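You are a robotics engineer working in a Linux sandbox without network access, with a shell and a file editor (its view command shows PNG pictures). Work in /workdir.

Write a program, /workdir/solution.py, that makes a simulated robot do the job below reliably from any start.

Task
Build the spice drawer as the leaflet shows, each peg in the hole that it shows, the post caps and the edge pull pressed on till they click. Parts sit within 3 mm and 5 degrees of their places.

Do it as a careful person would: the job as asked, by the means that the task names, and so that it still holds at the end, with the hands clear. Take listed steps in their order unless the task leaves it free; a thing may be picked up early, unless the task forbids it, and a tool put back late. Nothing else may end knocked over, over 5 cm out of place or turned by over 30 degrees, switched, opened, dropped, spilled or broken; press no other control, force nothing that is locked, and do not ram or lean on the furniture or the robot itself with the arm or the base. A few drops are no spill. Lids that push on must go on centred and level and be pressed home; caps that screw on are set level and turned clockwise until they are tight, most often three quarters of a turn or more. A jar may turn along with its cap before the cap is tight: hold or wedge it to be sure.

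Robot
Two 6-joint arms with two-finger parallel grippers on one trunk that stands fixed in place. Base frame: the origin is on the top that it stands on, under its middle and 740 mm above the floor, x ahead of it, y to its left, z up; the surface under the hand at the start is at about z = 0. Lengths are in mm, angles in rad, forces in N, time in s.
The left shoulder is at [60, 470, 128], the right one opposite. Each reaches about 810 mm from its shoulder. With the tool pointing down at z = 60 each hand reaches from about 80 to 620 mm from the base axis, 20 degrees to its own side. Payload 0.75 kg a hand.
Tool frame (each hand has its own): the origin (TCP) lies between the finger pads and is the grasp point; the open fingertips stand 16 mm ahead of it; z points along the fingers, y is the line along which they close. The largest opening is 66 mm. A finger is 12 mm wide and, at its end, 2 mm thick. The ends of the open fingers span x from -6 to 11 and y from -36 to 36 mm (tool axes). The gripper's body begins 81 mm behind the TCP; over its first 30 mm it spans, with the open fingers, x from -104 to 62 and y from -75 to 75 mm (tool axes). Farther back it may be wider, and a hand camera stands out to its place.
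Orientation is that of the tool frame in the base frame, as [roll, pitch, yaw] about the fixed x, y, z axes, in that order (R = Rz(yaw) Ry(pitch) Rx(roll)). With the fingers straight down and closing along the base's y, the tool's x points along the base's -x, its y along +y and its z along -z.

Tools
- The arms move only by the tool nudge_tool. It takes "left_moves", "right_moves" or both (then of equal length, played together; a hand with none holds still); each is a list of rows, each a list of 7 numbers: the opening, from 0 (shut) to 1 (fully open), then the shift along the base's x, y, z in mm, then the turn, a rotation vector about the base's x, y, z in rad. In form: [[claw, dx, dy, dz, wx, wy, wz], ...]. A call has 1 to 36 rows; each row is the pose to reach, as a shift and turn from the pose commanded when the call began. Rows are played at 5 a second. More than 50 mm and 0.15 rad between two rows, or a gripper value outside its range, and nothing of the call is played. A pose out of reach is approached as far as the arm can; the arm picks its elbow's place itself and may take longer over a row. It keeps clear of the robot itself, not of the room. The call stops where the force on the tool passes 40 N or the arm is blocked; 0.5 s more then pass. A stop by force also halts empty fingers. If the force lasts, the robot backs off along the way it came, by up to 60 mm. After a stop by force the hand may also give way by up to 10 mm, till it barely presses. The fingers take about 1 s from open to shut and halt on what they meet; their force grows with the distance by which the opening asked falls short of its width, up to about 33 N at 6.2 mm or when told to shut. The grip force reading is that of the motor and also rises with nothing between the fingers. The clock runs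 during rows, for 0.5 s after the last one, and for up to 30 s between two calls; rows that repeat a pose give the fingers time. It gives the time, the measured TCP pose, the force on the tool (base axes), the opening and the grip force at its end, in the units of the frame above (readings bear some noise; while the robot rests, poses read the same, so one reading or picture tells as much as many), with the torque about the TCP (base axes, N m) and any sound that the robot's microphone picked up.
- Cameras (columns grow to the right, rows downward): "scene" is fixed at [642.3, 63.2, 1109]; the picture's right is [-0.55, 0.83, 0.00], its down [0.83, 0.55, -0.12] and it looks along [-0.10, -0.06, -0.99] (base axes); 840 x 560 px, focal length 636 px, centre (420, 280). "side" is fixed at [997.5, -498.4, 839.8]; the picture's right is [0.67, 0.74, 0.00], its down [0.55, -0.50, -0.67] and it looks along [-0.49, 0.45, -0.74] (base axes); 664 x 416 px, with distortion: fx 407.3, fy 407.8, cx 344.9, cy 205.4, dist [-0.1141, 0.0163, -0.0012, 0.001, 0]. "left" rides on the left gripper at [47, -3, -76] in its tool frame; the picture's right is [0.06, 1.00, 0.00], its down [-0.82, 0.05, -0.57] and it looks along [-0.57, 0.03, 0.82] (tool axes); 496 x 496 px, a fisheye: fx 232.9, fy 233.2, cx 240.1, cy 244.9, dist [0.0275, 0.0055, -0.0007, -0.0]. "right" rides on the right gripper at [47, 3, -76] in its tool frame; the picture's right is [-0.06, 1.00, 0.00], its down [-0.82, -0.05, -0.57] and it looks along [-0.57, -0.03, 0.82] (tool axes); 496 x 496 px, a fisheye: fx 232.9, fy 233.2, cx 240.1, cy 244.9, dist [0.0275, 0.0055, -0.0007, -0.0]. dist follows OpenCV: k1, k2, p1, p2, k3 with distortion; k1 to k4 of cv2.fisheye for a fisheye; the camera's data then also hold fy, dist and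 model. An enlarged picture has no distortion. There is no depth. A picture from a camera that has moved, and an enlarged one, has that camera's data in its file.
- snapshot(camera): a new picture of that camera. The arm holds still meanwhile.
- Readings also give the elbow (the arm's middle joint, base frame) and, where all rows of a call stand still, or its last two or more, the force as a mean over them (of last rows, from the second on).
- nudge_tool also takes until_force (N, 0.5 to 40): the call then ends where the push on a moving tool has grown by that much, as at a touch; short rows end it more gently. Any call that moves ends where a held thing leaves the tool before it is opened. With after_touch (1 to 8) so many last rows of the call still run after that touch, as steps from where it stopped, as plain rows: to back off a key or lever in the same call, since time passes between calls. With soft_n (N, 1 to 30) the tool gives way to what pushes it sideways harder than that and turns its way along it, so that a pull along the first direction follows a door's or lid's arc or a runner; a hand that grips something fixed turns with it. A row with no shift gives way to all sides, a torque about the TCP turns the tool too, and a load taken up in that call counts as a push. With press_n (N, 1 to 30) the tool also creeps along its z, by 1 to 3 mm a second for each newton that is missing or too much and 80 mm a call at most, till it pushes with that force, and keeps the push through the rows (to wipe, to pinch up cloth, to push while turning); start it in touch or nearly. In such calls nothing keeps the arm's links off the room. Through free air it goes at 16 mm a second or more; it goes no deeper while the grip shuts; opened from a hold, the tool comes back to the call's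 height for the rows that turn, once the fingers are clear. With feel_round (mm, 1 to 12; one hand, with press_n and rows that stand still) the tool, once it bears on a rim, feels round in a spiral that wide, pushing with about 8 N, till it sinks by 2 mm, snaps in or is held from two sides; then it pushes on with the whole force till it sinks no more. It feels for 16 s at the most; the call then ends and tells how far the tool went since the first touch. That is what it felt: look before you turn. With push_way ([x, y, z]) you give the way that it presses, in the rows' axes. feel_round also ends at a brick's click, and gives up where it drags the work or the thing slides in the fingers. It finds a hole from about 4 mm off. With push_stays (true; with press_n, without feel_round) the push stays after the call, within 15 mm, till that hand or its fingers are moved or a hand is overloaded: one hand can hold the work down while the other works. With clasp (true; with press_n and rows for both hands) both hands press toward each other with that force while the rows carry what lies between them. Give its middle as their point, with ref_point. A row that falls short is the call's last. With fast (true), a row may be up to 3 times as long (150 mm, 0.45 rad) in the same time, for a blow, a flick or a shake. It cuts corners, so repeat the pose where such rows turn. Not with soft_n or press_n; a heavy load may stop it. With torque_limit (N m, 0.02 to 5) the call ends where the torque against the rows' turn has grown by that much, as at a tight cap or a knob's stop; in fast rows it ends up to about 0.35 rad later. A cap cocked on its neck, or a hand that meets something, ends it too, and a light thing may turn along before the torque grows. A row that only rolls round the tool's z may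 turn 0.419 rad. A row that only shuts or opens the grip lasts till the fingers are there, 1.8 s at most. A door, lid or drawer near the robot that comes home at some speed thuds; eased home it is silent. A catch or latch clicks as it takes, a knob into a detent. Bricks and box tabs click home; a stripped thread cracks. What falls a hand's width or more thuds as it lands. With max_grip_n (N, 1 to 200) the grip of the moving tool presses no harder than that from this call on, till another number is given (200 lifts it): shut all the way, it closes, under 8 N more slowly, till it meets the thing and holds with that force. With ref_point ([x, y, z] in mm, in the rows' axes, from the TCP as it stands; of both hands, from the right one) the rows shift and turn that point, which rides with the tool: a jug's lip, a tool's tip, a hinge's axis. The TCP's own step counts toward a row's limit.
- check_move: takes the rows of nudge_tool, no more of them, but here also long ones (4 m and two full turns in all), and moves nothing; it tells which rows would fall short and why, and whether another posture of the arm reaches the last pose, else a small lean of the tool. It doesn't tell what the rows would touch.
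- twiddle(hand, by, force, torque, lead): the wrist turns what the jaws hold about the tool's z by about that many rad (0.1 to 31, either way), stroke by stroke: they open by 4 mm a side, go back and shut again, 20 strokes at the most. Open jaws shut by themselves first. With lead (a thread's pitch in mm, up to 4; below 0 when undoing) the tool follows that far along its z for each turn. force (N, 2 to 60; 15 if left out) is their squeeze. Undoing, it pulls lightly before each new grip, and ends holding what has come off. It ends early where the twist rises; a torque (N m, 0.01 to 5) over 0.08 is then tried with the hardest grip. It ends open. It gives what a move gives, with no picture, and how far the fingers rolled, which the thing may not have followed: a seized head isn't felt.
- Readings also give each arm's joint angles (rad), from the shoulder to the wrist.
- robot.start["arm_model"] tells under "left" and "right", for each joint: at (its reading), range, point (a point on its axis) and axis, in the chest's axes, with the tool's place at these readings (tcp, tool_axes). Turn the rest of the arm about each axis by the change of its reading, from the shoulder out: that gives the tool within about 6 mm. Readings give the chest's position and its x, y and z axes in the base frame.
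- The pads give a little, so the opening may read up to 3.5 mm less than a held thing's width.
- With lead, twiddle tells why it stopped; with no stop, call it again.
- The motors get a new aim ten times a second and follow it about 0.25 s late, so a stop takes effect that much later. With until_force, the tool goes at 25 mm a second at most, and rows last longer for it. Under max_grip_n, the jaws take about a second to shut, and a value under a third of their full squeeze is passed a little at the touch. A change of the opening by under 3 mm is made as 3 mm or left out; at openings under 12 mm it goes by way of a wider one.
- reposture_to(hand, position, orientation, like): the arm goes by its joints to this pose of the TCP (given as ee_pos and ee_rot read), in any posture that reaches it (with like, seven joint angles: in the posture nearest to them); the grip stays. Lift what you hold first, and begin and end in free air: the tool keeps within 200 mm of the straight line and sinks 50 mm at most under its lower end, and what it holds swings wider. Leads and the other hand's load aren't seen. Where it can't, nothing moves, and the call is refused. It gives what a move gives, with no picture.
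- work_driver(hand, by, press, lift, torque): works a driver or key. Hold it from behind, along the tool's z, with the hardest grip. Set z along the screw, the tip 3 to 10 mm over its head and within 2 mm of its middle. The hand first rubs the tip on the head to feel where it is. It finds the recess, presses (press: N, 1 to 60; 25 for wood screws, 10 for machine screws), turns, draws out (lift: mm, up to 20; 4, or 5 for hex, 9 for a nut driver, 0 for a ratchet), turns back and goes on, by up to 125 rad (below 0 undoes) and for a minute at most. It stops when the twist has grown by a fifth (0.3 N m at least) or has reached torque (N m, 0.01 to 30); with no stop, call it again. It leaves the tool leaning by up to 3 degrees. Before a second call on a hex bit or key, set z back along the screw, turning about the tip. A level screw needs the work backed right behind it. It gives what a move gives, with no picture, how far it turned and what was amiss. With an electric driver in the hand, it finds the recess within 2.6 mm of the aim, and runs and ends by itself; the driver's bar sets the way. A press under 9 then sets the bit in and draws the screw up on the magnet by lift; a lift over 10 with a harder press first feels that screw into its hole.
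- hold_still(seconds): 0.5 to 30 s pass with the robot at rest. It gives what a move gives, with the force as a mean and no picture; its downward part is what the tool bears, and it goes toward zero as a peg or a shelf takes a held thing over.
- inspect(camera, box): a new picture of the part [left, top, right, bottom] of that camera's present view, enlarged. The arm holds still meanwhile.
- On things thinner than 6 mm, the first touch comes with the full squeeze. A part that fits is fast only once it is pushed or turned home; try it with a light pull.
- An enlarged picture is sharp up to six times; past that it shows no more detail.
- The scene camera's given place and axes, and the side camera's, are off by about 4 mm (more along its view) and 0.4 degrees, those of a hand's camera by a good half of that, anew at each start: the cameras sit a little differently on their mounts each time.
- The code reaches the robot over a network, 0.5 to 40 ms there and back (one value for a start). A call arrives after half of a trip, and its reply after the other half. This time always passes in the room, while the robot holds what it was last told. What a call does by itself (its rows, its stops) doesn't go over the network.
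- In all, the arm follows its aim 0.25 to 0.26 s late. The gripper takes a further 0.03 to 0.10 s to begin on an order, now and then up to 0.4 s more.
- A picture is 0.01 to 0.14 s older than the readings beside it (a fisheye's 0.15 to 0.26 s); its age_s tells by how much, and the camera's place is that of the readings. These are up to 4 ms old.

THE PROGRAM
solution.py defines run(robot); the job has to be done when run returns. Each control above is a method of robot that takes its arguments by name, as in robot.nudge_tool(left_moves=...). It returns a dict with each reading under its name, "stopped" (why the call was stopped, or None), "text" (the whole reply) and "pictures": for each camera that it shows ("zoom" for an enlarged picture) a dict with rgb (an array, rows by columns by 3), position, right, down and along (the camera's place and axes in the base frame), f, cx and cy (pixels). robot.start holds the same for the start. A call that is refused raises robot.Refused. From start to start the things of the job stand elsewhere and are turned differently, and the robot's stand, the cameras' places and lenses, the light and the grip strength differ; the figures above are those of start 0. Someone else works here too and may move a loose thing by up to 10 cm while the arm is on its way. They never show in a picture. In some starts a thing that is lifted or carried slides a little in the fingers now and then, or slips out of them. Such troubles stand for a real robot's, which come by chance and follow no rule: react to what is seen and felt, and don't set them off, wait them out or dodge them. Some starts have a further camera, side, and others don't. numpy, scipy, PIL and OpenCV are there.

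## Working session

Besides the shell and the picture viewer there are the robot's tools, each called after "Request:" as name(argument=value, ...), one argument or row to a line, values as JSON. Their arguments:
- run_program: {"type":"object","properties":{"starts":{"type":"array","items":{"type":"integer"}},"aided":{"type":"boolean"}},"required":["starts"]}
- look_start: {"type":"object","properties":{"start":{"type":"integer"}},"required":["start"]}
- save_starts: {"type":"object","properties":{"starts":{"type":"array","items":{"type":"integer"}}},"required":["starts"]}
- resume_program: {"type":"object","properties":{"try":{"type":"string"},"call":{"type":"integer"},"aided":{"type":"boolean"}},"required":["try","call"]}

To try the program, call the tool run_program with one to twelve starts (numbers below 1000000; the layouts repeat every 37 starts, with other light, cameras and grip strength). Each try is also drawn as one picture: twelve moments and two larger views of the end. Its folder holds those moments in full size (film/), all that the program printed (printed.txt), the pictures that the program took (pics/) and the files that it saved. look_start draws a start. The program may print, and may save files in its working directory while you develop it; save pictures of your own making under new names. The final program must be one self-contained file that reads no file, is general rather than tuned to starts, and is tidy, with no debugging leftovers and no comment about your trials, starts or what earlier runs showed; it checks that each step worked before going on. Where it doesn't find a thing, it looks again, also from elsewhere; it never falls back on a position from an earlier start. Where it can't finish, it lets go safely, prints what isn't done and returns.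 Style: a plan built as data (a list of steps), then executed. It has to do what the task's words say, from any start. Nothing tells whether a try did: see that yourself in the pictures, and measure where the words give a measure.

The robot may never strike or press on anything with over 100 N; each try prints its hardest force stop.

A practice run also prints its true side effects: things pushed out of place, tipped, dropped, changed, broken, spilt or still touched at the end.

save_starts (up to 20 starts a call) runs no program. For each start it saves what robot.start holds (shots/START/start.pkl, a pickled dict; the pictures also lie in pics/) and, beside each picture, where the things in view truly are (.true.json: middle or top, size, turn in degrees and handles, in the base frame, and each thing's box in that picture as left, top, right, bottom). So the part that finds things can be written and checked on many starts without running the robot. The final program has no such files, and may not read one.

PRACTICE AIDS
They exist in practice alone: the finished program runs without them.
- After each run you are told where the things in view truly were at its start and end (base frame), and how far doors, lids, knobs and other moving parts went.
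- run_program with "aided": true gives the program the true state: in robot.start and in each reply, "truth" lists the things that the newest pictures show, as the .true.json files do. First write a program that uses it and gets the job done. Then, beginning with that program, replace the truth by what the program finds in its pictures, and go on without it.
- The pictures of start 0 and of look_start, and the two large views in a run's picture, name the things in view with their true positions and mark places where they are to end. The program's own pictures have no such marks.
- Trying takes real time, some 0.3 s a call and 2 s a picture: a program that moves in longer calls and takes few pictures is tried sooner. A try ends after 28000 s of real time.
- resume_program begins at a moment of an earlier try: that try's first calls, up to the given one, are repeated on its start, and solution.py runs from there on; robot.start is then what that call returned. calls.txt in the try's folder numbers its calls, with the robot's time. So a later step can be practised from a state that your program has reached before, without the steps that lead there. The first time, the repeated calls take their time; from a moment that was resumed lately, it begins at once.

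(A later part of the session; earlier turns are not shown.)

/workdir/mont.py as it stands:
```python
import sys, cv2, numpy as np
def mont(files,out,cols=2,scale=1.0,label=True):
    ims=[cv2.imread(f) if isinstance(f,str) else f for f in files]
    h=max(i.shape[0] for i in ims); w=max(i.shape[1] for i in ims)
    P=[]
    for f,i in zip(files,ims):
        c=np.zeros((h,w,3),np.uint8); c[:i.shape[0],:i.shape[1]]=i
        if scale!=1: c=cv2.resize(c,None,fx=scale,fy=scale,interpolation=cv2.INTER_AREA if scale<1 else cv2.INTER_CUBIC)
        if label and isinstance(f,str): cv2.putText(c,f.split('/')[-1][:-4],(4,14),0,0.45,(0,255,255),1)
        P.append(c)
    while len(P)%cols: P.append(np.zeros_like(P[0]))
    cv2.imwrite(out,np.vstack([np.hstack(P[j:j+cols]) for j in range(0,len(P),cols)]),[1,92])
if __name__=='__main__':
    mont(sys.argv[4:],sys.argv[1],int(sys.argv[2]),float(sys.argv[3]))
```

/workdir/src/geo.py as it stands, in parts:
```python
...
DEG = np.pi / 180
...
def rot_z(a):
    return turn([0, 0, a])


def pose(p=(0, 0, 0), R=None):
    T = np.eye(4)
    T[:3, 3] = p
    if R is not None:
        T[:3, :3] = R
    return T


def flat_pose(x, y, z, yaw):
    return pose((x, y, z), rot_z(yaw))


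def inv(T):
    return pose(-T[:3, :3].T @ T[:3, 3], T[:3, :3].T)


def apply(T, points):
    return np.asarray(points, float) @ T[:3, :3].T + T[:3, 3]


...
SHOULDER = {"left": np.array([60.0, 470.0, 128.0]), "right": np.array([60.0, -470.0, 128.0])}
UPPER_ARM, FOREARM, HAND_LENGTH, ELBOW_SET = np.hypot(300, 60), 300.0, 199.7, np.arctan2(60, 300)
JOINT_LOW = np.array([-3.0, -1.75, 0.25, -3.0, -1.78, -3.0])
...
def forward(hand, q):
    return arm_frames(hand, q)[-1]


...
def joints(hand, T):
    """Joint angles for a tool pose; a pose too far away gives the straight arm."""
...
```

```bash
cd /workdir; ls runs; head -12 runs/005_start5/printed.txt; sed -n 28,50p runs/005_start5/printed.txt; tail -5 runs/005_start5/printed.txt
```

```text
003_start5
004_start5
005_start2
005_start5
[-0.85 -0.06  1.29 -0.    1.94 -0.85] [0.852, -0.061, 0.0, 1.285, 0.002, 1.937, 0.848]
[0.95 0.48 0.93 0.   1.76 0.94] [0.946, 0.482, 0.0, 0.927, 0.002, 1.756, 0.939]
right t 2.8 cmd [ 300. -400.  250.] err [-0.8  1.   6.9] dq [ -5.31  -2.65 -21.04  12.86  18.25  -8.27] F [1.6, 0.8, 1.4] w 65.9 None st 382
left t 4.7 cmd [330. 400. 250.] err [ 0.4 -0.1 -0.3] dq [  8.4    6.8   -5.88 -11.81   7.07   8.12] F [1.3, -0.4, 1.7] w 65.9 None st 399
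left t 7.0 cmd [450. 200. 220.] err [-2.9  4.4 -7.2] dq [ 11.15  -4.08  22.9  -22.27  -1.77  20.62] F [-2.6, 1.3, -0.7] w 65.9 None st 444
left t 9.5 cmd [501.91  -0.65 142.46] err [-3.21  1.45 -9.56] dq [ -2.53  -7.93  42.97   4.32 -18.8   -6.39] F [-3.1, 5.8, -0.4] w 65.9 None st 581
left t 11.9 cmd [546.04  73.46 183.77] err [ -0.14   0.94 -20.37] dq [  6.59  26.14  11.38 -30.56   0.47  25.52] F [2.9, -1.8, -1.1] w 65.9 None st 522
left t 13.9 cmd [428.1  129.9  172.49] err [-0.6   3.2  -9.89] dq [  7.54   7.49  16.88 -12.01  -8.19  18.33] F [3.3, -1.9, -0.4] w 65.9 None st 459
left t 16.1 cmd [404.53 -32.66 180.24] err [ 0.37  4.76 -6.54] dq [ 10.92  -2.29  19.65 -23.98  -0.38  15.2 ] F [-2.5, 3.3, -0.9] w 65.9 None st 535
left t 18.5 cmd [461.39 159.39 198.85] err [ -0.99   0.11 -10.05] dq [  6.48  20.63  -2.17 -18.66  19.95  13.79] F [0.6, -0.9, -0.1] w 65.9 None st 460
left t 20.6 cmd [510.15  25.56 148.11] err [-2.15  5.14 -7.91] dq [  9.55  -3.09  26.56 -21.06   2.87  17.25] F [-3.8, 4.3, -0.5] w 65.9 None st 562
left t 22.2 cmd [449.64  46.88 193.37] err [  2.76   3.92 -17.57] dq [ 14.16  30.19   1.47 -16.8   14.93  10.23] F [2.1, -2.2, 0.1] w 65.9 None st 557
left t 59.8 cmd [500.  40. 150.] err [ -2.5   0.5 -13.9] dq [  1.01  15.99   8.88 -19.63   2.87  16.53] F [3.1, -2.5, 0.0] w 65.9 None st 502
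left t 60.8 cmd [501.77  40.04 149.38] err [ -2.97   0.66 -12.28] dq [  4.18  14.21   4.64 -40.3   13.14  37.21] F [0.5, -1.1, -0.7] w 65.9 None st 502
left t 61.7 cmd [502.66  42.31 151.31] err [ -3.26  -0.81 -14.41] dq [  1.33  18.     7.11 -36.16   3.96  38.09] F [1.9, -1.5, -0.6] w 65.9 None st 502
left t 62.6 cmd [490.88  20.66 154.19] err [ -1.18   3.34 -11.49] dq [  7.99   9.65  10.26 -35.98   9.32  32.53] F [0.1, -0.8, 1.1] w 65.9 None st 503
left t 63.5 cmd [489.2   41.31 137.18] err [ -4.     0.19 -15.28] dq [  1.45  16.34  14.03 -35.72  -1.97  36.97] F [3.3, -2.8, -0.6] w 65.9 None st 496
left t 64.5 cmd [508.38  59.65 127.24] err [-4.58  4.85 -6.74] dq [  8.33  -6.95  26.12 -43.02   2.91  38.19] F [-1.5, 1.8, 0.6] w 65.9 None st 499
left t 65.6 cmd [492.78  39.11 160.12] err [ -0.98   4.19 -20.62] dq [  9.36  23.02  13.17 -32.14   9.3   33.7 ] F [2.4, -0.7, -1.0] w 65.9 None st 499
left t 66.5 cmd [490.    30.48 142.77] err [-3.    5.92 -5.17] dq [ 10.8   -8.83  23.65 -43.46   6.44  40.49] F [-2.9, 3.1, -0.5] w 65.9 None st 503
left t 67.5 cmd [501.45  39.23 155.9 ] err [ -4.35   2.77 -12.2 ] dq [  4.11   5.34  18.92 -33.88   7.54  36.24] F [-1.1, 2.0, -0.6] w 65.9 None st 504
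left t 68.4 cmd [502.29  31.41 142.06] err [-2.49  5.29 -6.46] dq [  7.55  -5.51  22.7  -26.27   2.56  20.06] F [-2.7, 2.4, 0.8] w 65.9 None st 507
left t 69.3 cmd [498.19  39.3  154.42] err [ -1.29   1.2  -18.32] dq [  5.51  23.28   9.79 -34.36   0.32  36.51] F [3.8, -3.5, -0.2] w 65.9 None st 502
left t 70.2 cmd [479.4   38.12 137.78] err [ -1.1    1.58 -17.78] dq [  5.37  22.74  12.23 -27.59  -6.27  32.58] F [3.2, -2.4, -0.1] w 65.9 None st 498
left t 71.2 cmd [499.62  35.71 145.58] err [ -5.42   3.69 -11.28] dq [  3.94   0.45  23.94 -35.23   7.58  35.72] F [-2.2, 2.1, 0.0] w 65.9 None st 502
left t 72.1 cmd [500.78  39.45 159.54] err [ -4.38   1.35 -23.24] dq [  4.25  24.56  18.38 -46.43   4.11  52.02] F [-0.3, -1.3, -1.9] w 65.9 None st 503
left t 73.0 cmd [501.17  37.62 155.62] err [ -4.27   2.48 -18.02] dq [  3.85  14.32  20.95 -35.51   3.28  47.11] F [-1.2, 0.9, -0.7] w 65.9 None st 503
left t 74.2 cmd [516.27  47.29 178.86] err [ -3.37   1.11 -23.66] dq [  3.    25.48  16.19 -32.71   7.37  39.14] F [1.0, -1.8, -1.9] w 65.9 None st 506
left t 75.3 cmd [503.41  56.71 142.17] err [-0.41  1.69 -8.57] dq [  7.98   8.1   11.62 -37.5   -7.05  32.09] F [2.2, -2.7, 0.6] w 65.9 None st 499
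left t 76.4 cmd [495.92  33.94 120.9 ] err [-3.32  5.16 -6.8 ] dq [  5.84  -5.9   25.74 -22.04  -1.    23.38] F [-3.4, 2.4, -0.1] w 65.9 None st 503
left t 77.3 cmd [496.48  38.11 144.72] err [ -2.98   2.19 -18.42] dq [  3.31  18.76  16.89 -25.39  -0.42  29.55] F [4.0, -4.2, -0.7] w 65.9 None st 501
left t 78.3 cmd [506.17  45.24 154.09] err [ -5.47   1.96 -23.29] dq [  0.87  21.4   23.49 -28.21   2.46  26.13] F [0.9, -0.9, -1.6] w 65.9 None st 503
left t 79.2 cmd [491.85  34.32 156.91] err [ -2.45   4.58 -21.81] dq [  7.91  20.39  21.13 -29.35   4.83  23.11] F [-0.1, 0.5, -1.6] w 65.9 None st 507
left t 80.1 cmd [498.72  37.21 157.44] err [ -4.32  -0.61 -16.94] dq [  0.72  19.93   8.64 -37.68   8.75  40.02] F [3.6, -2.7, -0.2] w 65.9 None st 503
left t 81.1 cmd [504.31  43.   149.75] err [ -4.51  -0.1  -12.25] dq [  0.42   9.03  17.34 -35.11  -3.54  35.84] F [2.8, -1.4, 0.9] w 65.9 None st 503
right t 188.0 cmd [504.36 -45.11 154.88] err [  1.14  -3.29 -13.38] dq [-12.57  17.82   4.12  45.64   7.48 -52.97] F [3.3, 3.7, 0.8] w 65.9 None st 500
right t 188.9 cmd [504.18 -42.6  154.42] err [ -1.68  -5.1  -13.92] dq [-12.4    8.79  18.61  49.53   6.25 -46.22] F [-1.2, -1.1, -1.9] w 65.9 None st 503
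right t 190.6 cmd [ 450. -200.  220.] err [ 1.4  5.2 -0.9] dq [ -4.08  17.76 -21.66  36.47  12.19 -34.  ] F [2.7, 2.0, 0.2] w 65.9 None st 444
right t 192.8 cmd [ 330. -400.  250.] err [1.2 2.5 7.2] dq [ -1.86  -0.02 -22.9   13.04  10.79 -13.13] F [2.0, 1.2, 1.0] w 65.9 None st 399
left hand would fall short: row 10, 11, 12 (row 10: the arm is stretched; short by 9.0 mm and 0.0 rad; no clear posture reaches the last pose from here; it does with the tool turned by [0.0, -0.524, 0.0] rad about the base axes)
```

```bash
cd /workdir; cat > /tmp/a.py <<'E'
import sys; sys.path.insert(0,'/workdir/src')
from geo import *
import pickle
np.set_printoptions(precision=1, suppress=True, linewidth=170)
log,pics=pickle.load(open('runs/005_start5/data.pkl','rb'))
prev=None
for i,(h,T,M,j,F,tq) in enumerate(log):
    q=np.array(j)[[0,1,3,4,5,6]]*( [-1,1,1,-1,1,-1] if h=='left' else 1)
    if 22<i<50:
        qc=joints(h,T)
        print(h[0],'q5 %.2f q4 %.2f'%(q[4],q[3]),'IK-read',1000*(joints(h,M)-q),'FKerr',forward(h,q)[:3,3]-M[:3,3],'meas-cmd',1000*(q-qc),'move',1000*(q-prev))
    prev=q
E
python3 /tmp/a.py
```

```text
l q5 1.22 q4 -0.44 IK-read [ 0.2 -2.1  3.3  0.6 -1.8 -2. ] FKerr [ 0.2 -0.4  0. ] meas-cmd [  3.8  29.2  -5.6 -11.3  21.4   1.9] move [ 169. -108.  250. -360.   59.  878.]
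l q5 1.15 q4 0.31 IK-read [ 0.  -2.2  2.2  1.1 -1.7 -0.7] FKerr [ 0.  -0.3 -0.6] meas-cmd [  6.7 -11.2  35.6 -12.5 -16.3  12.1] move [ -281.    71.  -178.   751.   -69. -1714.]
l q5 0.53 q4 -0.07 IK-read [-1.2 -0.9  4.1  2.8 -4.1 -4.3] FKerr [0.5 0.  0.7] meas-cmd [  2.2  16.9   4.8 -22.5   7.   20.8] move [  79.  -40.  324. -379. -623.  758.]
l q5 0.53 q4 -0.09 IK-read [-0.8 -0.4 -0.2  1.   0.8 -1.2] FKerr [ 0.3  0.2 -0.2] meas-cmd [  5.   14.6   4.8 -41.3  12.4  38.4] move [  5.   0.   2. -21.  -6.  17.]
l q5 0.53 q4 -0.09 IK-read [-1.4 -0.6  0.9  2.2 -0.1 -2.8] FKerr [ 0.6  0.3 -0. ] meas-cmd [  2.7  18.6   6.3 -38.4   4.   40.9] move [2. 0. 0. 0. 0. 3.]
l q5 0.49 q4 -0.11 IK-read [ 1.1 -1.2  3.4 -1.2 -1.6 -0. ] FKerr [-0.  -0.8  0.4] meas-cmd [  6.9  10.9   6.9 -34.8  10.9  32.5] move [-32.   0.  -2. -15. -38.   2.]
l q5 0.53 q4 -0.08 IK-read [-0.3 -2.3  1.6 -0.2 -1.2 -0.6] FKerr [ 0.3  0.  -0.9] meas-cmd [  1.8  18.6  12.4 -35.5  -0.8  37.5] move [ 14.  -3.  44.  22.  38. -35.]
l q5 0.55 q4 -0.09 IK-read [-0.9 -2.5  2.7 -0.6 -0.7 -1.2] FKerr [ 0.8  0.1 -0.5] meas-cmd [  9.2  -4.4  23.4 -42.4   3.6  39.4] move [51.  0. -4. -5. 21. 39.]
l q5 0.53 q4 -0.12 IK-read [ 1.1 -1.4  1.  -1.4 -0.5  0.8] FKerr [-0.3 -0.5 -0.5] meas-cmd [  8.2  24.4  12.2 -30.8   9.8  32.9] move [-37. -19. -12. -28. -17. -18.]
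l q5 0.54 q4 -0.10 IK-read [ 0.8 -1.5  0.9 -1.7 -0.1  2.2] FKerr [-0.1 -0.3 -0.6] meas-cmd [ 10.   -7.4  22.8 -41.7   6.6  38.3] move [-16.  10. -14.  19.  12.   0.]
l q5 0.54 q4 -0.09 IK-read [-1.  -2.4  3.5 -0.3 -2.9 -1.9] FKerr [ 0.7  0.1 -0.4] meas-cmd [  5.1   7.8  15.4 -33.6  10.5  38.1] move [ 18.   0. -15.   9.   0.   9.]
l q5 0.52 q4 -0.09 IK-read [-0.3 -1.5  2.3  0.5 -0.9 -1. ] FKerr [ 0.4 -0.2 -0.1] meas-cmd [  7.8  -4.   20.4 -26.8   3.4  21.1] move [ -5.  24.  -9.   3. -23.  -5.]
l q5 0.52 q4 -0.08 IK-read [-0.4 -1.3  2.4 -0.1 -0.5 -0.3] FKerr [ 0.5 -0.2  0.2] meas-cmd [  5.9  24.5   7.4 -34.3   0.8  36.8] move [  0. -14.  17.   9.   4.   5.]
l q5 0.56 q4 -0.07 IK-read [ 0.3 -0.6  2.  -0.4 -0.   0. ] FKerr [ 0.2 -0.5  0.5] meas-cmd [  5.   23.3  10.2 -27.2  -6.2  32.5] move [-23.  -1.  26.   5.  42. -21.]
l q5 0.52 q4 -0.09 IK-read [-0.2 -2.1  3.  -1.  -0.7  1.3] FKerr [ 0.6 -0.3 -0.1] meas-cmd [  4.1   2.6  20.9 -34.2   8.3  34.5] move [ 21.   0. -17. -21. -49.  79.]
l q5 0.53 q4 -0.09 IK-read [ 0.6 -1.4  0.7 -2.9  0.1  3.4] FKerr [ 0.1 -0.2 -0.6] meas-cmd [  3.7  26.   17.6 -43.5   4.   48.6] move [  3.   0.  -7.   6.  10. -39.]
l q5 0.52 q4 -0.09 IK-read [-0.3 -2.4  3.2 -0.2 -1.5 -0.5] FKerr [ 0.5 -0.3 -0.4] meas-cmd [  4.1  16.7  17.8 -35.3   4.8  47.6] move [ 0.  0. -2.  0. -5. -2.]
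l q5 0.51 q4 -0.11 IK-read [-0.4 -2.6  1.8 -2.6 -0.9  0.2] FKerr [ 0.6  0.1 -1. ] meas-cmd [  3.4  28.   14.4 -30.1   8.3  38.9] move [ 32. -11. -21. -26.  -7. -78.]
l q5 0.56 q4 -0.10 IK-read [-1.3 -1.7  3.   1.2 -2.8 -1.7] FKerr [ 0.6  0.2 -0.2] meas-cmd [  9.2   9.8   8.7 -38.7  -4.2  33.8] move [ 0.  0. 35. 17. 42. 61.]
l q5 0.53 q4 -0.09 IK-read [ 0.  -1.8  2.5  0.  -1.9 -1.2] FKerr [ 0.2 -0.2 -0.3] meas-cmd [  5.8  -4.1  23.2 -22.    0.9  24.6] move [-37.  44.  -9.   2. -26. -14.]
l q5 0.53 q4 -0.08 IK-read [-0.4 -2.3  3.3  2.1 -0.4 -3.2] FKerr [ 0.5 -0.5 -0.1] meas-cmd [  3.7  21.1  13.6 -27.5  -0.   32.8] move [  0. -21.   2.  15.  -4.   4.]
l q5 0.53 q4 -0.08 IK-read [-1.2 -1.7  2.   1.9 -0.6 -1.7] FKerr [ 0.7  0.1 -0.3] meas-cmd [  2.1  23.1  21.5 -30.1   3.1  27.8] move [18. -7.  0. -5.  0.  0.]
l q5 0.58 q4 -0.09 IK-read [ 0.5 -0.2  0.  -0.4  1.  -0.9] FKerr [-0.1 -0.3 -0. ] meas-cmd [  7.4  20.6  21.1 -28.9   3.9  24. ] move [-21.  -2. -26.  -9.  58.  17.]
l q5 0.53 q4 -0.09 IK-read [-0.2 -2.   1.   1.7 -1.  -2.2] FKerr [ 0.  -0.1 -0.9] meas-cmd [  0.9  21.9   7.6 -39.3   9.8  42.3] move [  1.  -3.   9.   6. -49.  -7.]
l q5 0.52 q4 -0.08 IK-read [-0.2 -2.2  3.3 -2.  -2.7  1.4] FKerr [ 0.5 -0.1 -0.3] meas-cmd [  0.7  11.2  14.  -33.1  -0.8  34.4] move [ 13.   0.  10.   5. -14. -21.]
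l q5 0.54 q4 -0.10 IK-read [-0.3 -2.7  2.7 -0.1 -2.5 -0.4] FKerr [ 0.3 -0.1 -0.9] meas-cmd [  6.9  21.3  28.8 -37.7  -0.7  38.2] move [  0. -14.  -3. -16.  18.  -2.]
l q5 0.53 q4 -0.09 IK-read [-0.3 -2.7  3.  -0.8 -1.2  0.9] FKerr [ 0.6 -0.2 -0.6] meas-cmd [  5.3  -4.6  14.5 -41.8   4.7  34. ] move [  0.   0.   0.  12. -11.  21.]
```

```bash
cd /workdir; sed -i 's/np.hypot(300, 60), 300.0, 199.7, np.arctan2(60, 300)/np.hypot(300, 59.55), 300.0, 199.7, np.arctan2(59.55, 300)/' src/geo.py
cat > src/cam.py <<'E'


# ---------------------------------------------------------------- pictures

class View:
    """One picture with its lens; T is the pose given for its camera (x right, y down, z ahead)."""

    def __init__(self, picture):
        self.rgb = np.ascontiguousarray(picture["rgb"][..., :3])
        self.f, self.cx, self.cy = picture["f"], picture["cx"], picture["cy"]
        self.fy = picture.get("fy", self.f)
        self.fisheye = picture.get("model") == "fisheye"
        self.dist = np.asarray(picture["dist"], float) if "dist" in picture else None
        u, _, vt = np.linalg.svd(np.array([picture[k] for k in ("right", "down", "along")], float).T)
        self.T = pose(picture["position"], u @ vt)
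        self.height, self.width = self.rgb.shape[:2]
        self._smooth = {}

    def project(self, X):
        """Pixel indices of points given in the camera's frame."""
        X = np.asarray(X, float)
        if self.fisheye:
            r = np.maximum(np.hypot(X[..., 0], X[..., 1]), 1e-9)
            a = np.arctan2(r, X[..., 2])
            k = self.dist
            s = a * (1 + a ** 2 * (k[0] + a ** 2 * (k[1] + a ** 2 * (k[2] + a ** 2 * k[3])))) / r
            x, y = X[..., 0] * s, X[..., 1] * s
        else:
            z = np.maximum(X[..., 2], 1e-3)
            x, y = X[..., 0] / z, X[..., 1] / z
            if self.dist is not None:
                k1, k2, p1, p2, k3 = self.dist
                r2 = np.minimum(x * x + y * y, 2.0)
                s = 1 + r2 * (k1 + r2 * (k2 + r2 * k3))
                x, y = x * s + 2 * p1 * x * y + p2 * (r2 + 2 * x * x), y * s + p1 * (r2 + 2 * y * y) + 2 * p2 * x * y
        return np.stack([self.f * x + self.cx - 0.5, self.fy * y + self.cy - 0.5], -1)

    def rays(self, uv):
        """Directions, in the camera's frame, of pixel indices."""
        uv = np.asarray(uv, float)
        x, y = (uv[..., 0] + 0.5 - self.cx) / self.f, (uv[..., 1] + 0.5 - self.cy) / self.fy
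        if not self.fisheye:
            return np.stack([x, y, np.ones_like(x)], -1)
        r = np.maximum(np.hypot(x, y), 1e-9)
        a, k = r.copy(), self.dist
        for _ in range(6):
            a = r / (1 + a ** 2 * (k[0] + a ** 2 * (k[1] + a ** 2 * (k[2] + a ** 2 * k[3]))))
        return np.stack([x / r * np.sin(a), y / r * np.sin(a), np.cos(a)], -1)

    def inside(self, uv, margin=0):
        ok = ((uv[..., 0] >= margin) & (uv[..., 0] <= self.width - 1 - margin)
              & (uv[..., 1] >= margin) & (uv[..., 1] <= self.height - 1 - margin))
        if self.fisheye:
            ok &= np.hypot(uv[..., 0] - self.cx, uv[..., 1] - self.cy) < 1.04 * self.f - margin
        return ok

    def smooth(self, sigma):
        """The picture blurred, on a scale on which steps in dark and in light parts weigh alike."""
        if sigma not in self._smooth:
            self._smooth[sigma] = cv2.GaussianBlur(np.log(self.rgb.astype(np.float32) + 25), (0, 0), sigma)
        return self._smooth[sigma]


def sample(image, uv):
    """Values of an image at pixel indices of any shape."""
    flat = np.asarray(uv, np.float32).reshape(-1, 2)
    count = len(flat)
    flat = np.vstack([flat, np.zeros((-count % 512 or (512 if count == 0 else 0), 2), np.float32)]).reshape(-1, 512, 2)
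    out = cv2.remap(image, flat, None, cv2.INTER_LINEAR, borderMode=cv2.BORDER_REPLICATE)
    return out.reshape((-1,) + image.shape[2:])[:count].reshape(np.shape(uv)[:-1] + image.shape[2:])


def plan_view(view, camera, frame, xs, ys, z=0.0):
    """The plane at height z of a frame as a map: rows follow xs, columns follow ys."""
    grid = np.stack(np.broadcast_arrays(xs[:, None], ys[None, :], z), -1)
    uv = view.project(apply(inv(camera) @ frame, grid))
    return sample(view.rgb, uv), view.inside(uv)
E
cat > dev.py <<'E'
import os, json, pickle, glob, sys
for _f in ['geo','cam','shapes','fit','find']:
    if os.path.exists(f'/workdir/src/{_f}.py'): exec(compile(open(f'/workdir/src/{_f}.py').read(),f'/workdir/src/{_f}.py','exec'))
from mont import mont
np.set_printoptions(precision=2, suppress=True, linewidth=170)
def loadpic(f):
    p=json.load(open(f[:-4]+'.json')); p['rgb']=cv2.imread(f)[...,::-1].copy(); return p
def bgr(x): return np.ascontiguousarray(x[...,::-1])
def grid_plan(view,cam,frame,x0,x1,y0,y1,z,res,step=10):
    xs=np.arange(x0,x1,res); ys=np.arange(y0,y1,res)
    im=bgr(plan_view(view,cam,frame,xs,ys,z)[0])
    for x in np.arange(np.ceil(x0/step)*step,x1,step):
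        r=int(round((x-x0)/res)); im[r,::4]=(255,255,0); cv2.putText(im,'%d'%x,(0,r),0,.35,(0,0,255),1)
    for y in np.arange(np.ceil(y0/step)*step,y1,step):
        c=int(round((y-y0)/res)); im[::4,c]=(255,255,0); cv2.putText(im,'%d'%y,(c,10),0,.35,(0,0,255),1)
    return im
E
cat > /tmp/a.py <<'E'
import sys; sys.path.insert(0,'/workdir')
from dev import *
v=View(loadpic('runs/003_start5/pics/012_zoom.png'))
res=.2; xs=np.arange(350,650,res); ys=np.arange(-190,160,res)
im,_=plan_view(v,v.T,np.eye(4),xs,ys,22)
g=im.astype(float).mean(2); bg=ndimage.median_filter(g[::10,::10],15); bg=cv2.resize(bg,g.shape[::-1])
m=(im[...,0]<0.72*bg*1.25)
lab,n=ndimage.label(m); P=[]
for i,s in enumerate(ndimage.find_objects(lab)):
    a=(lab[s]==i+1).sum()*res*res
    if 40<a<300:
        c=ndimage.center_of_mass(ndimage.binary_fill_holes(lab[s]==i+1)); P.append((xs[0]+(s[0].start+c[0])*res, ys[0]+(s[1].start+c[1])*res,a))
P=np.array(P); sq=P[P[:,2]>130]; print(sq)
c=sq[:,:2].mean(0); 
from itertools import product
o=sq[np.lexsort((sq[:,1]>c[1],sq[:,0]>c[0]))]; yaw=np.arctan2(*(o[2]+o[3]-o[0]-o[1])[1::-1]); print(c,yaw/DEG)
print(np.c_[(P[:,:2]-c)@rot_z(yaw)[:2,:2],np.sqrt(P[:,2]),np.sqrt(P[:,2]*4/np.pi)])
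F=flat_pose(*c,22,yaw)
ims=[grid_plan(v,v.T,F,sx*110-20,sx*110+20,sy*130-20,sy*130+20,0,.1,5) for sx in (-1,1) for sy in (-1,1)]
mont(ims,'v/a.jpg',4)
E
python3 /tmp/a.py
```

```text
[[ 379.53  100.54  154.36]
 [ 396.62 -157.18  154.04]
 [ 597.04  114.8   157.12]
 [ 614.07 -142.77  156.88]]
[496.81 -21.15] 3.7704783876196544
[[-122.29    6.63    7.01    7.91]
 [-109.03  129.14   12.42   14.02]
 [-108.92 -129.14   12.41   14.  ]
 [ -66.73   98.89    8.43    9.51]
 [ -66.69   64.55    8.37    9.45]
 [ -66.71   30.25    8.4     9.48]
 [ -22.3    98.88    8.46    9.55]
 [ -22.27   64.54    8.43    9.51]
 [ -22.26   30.25    8.43    9.52]
 [  22.11   98.86    8.4     9.48]
 [  22.18   64.54    8.46    9.55]
 [  22.18   30.22    8.44    9.53]
 [  66.48   98.86    8.38    9.45]
 [  82.15  142.17    7.43    8.38]
 [  66.58   64.52    8.45    9.53]
 [  66.6    30.22    8.43    9.52]
 [  83.52  -39.74    6.68    7.53]
 [  85.37  -51.53    8.72    9.83]
 [  85.32  -64.98    8.61    9.72]
 [  84.47  -78.5     8.78    9.9 ]
 [  84.24  -91.17    7.37    8.31]
 [ 108.95  129.07   12.53   14.14]
 [ 109.   -129.07   12.53   14.13]]
```

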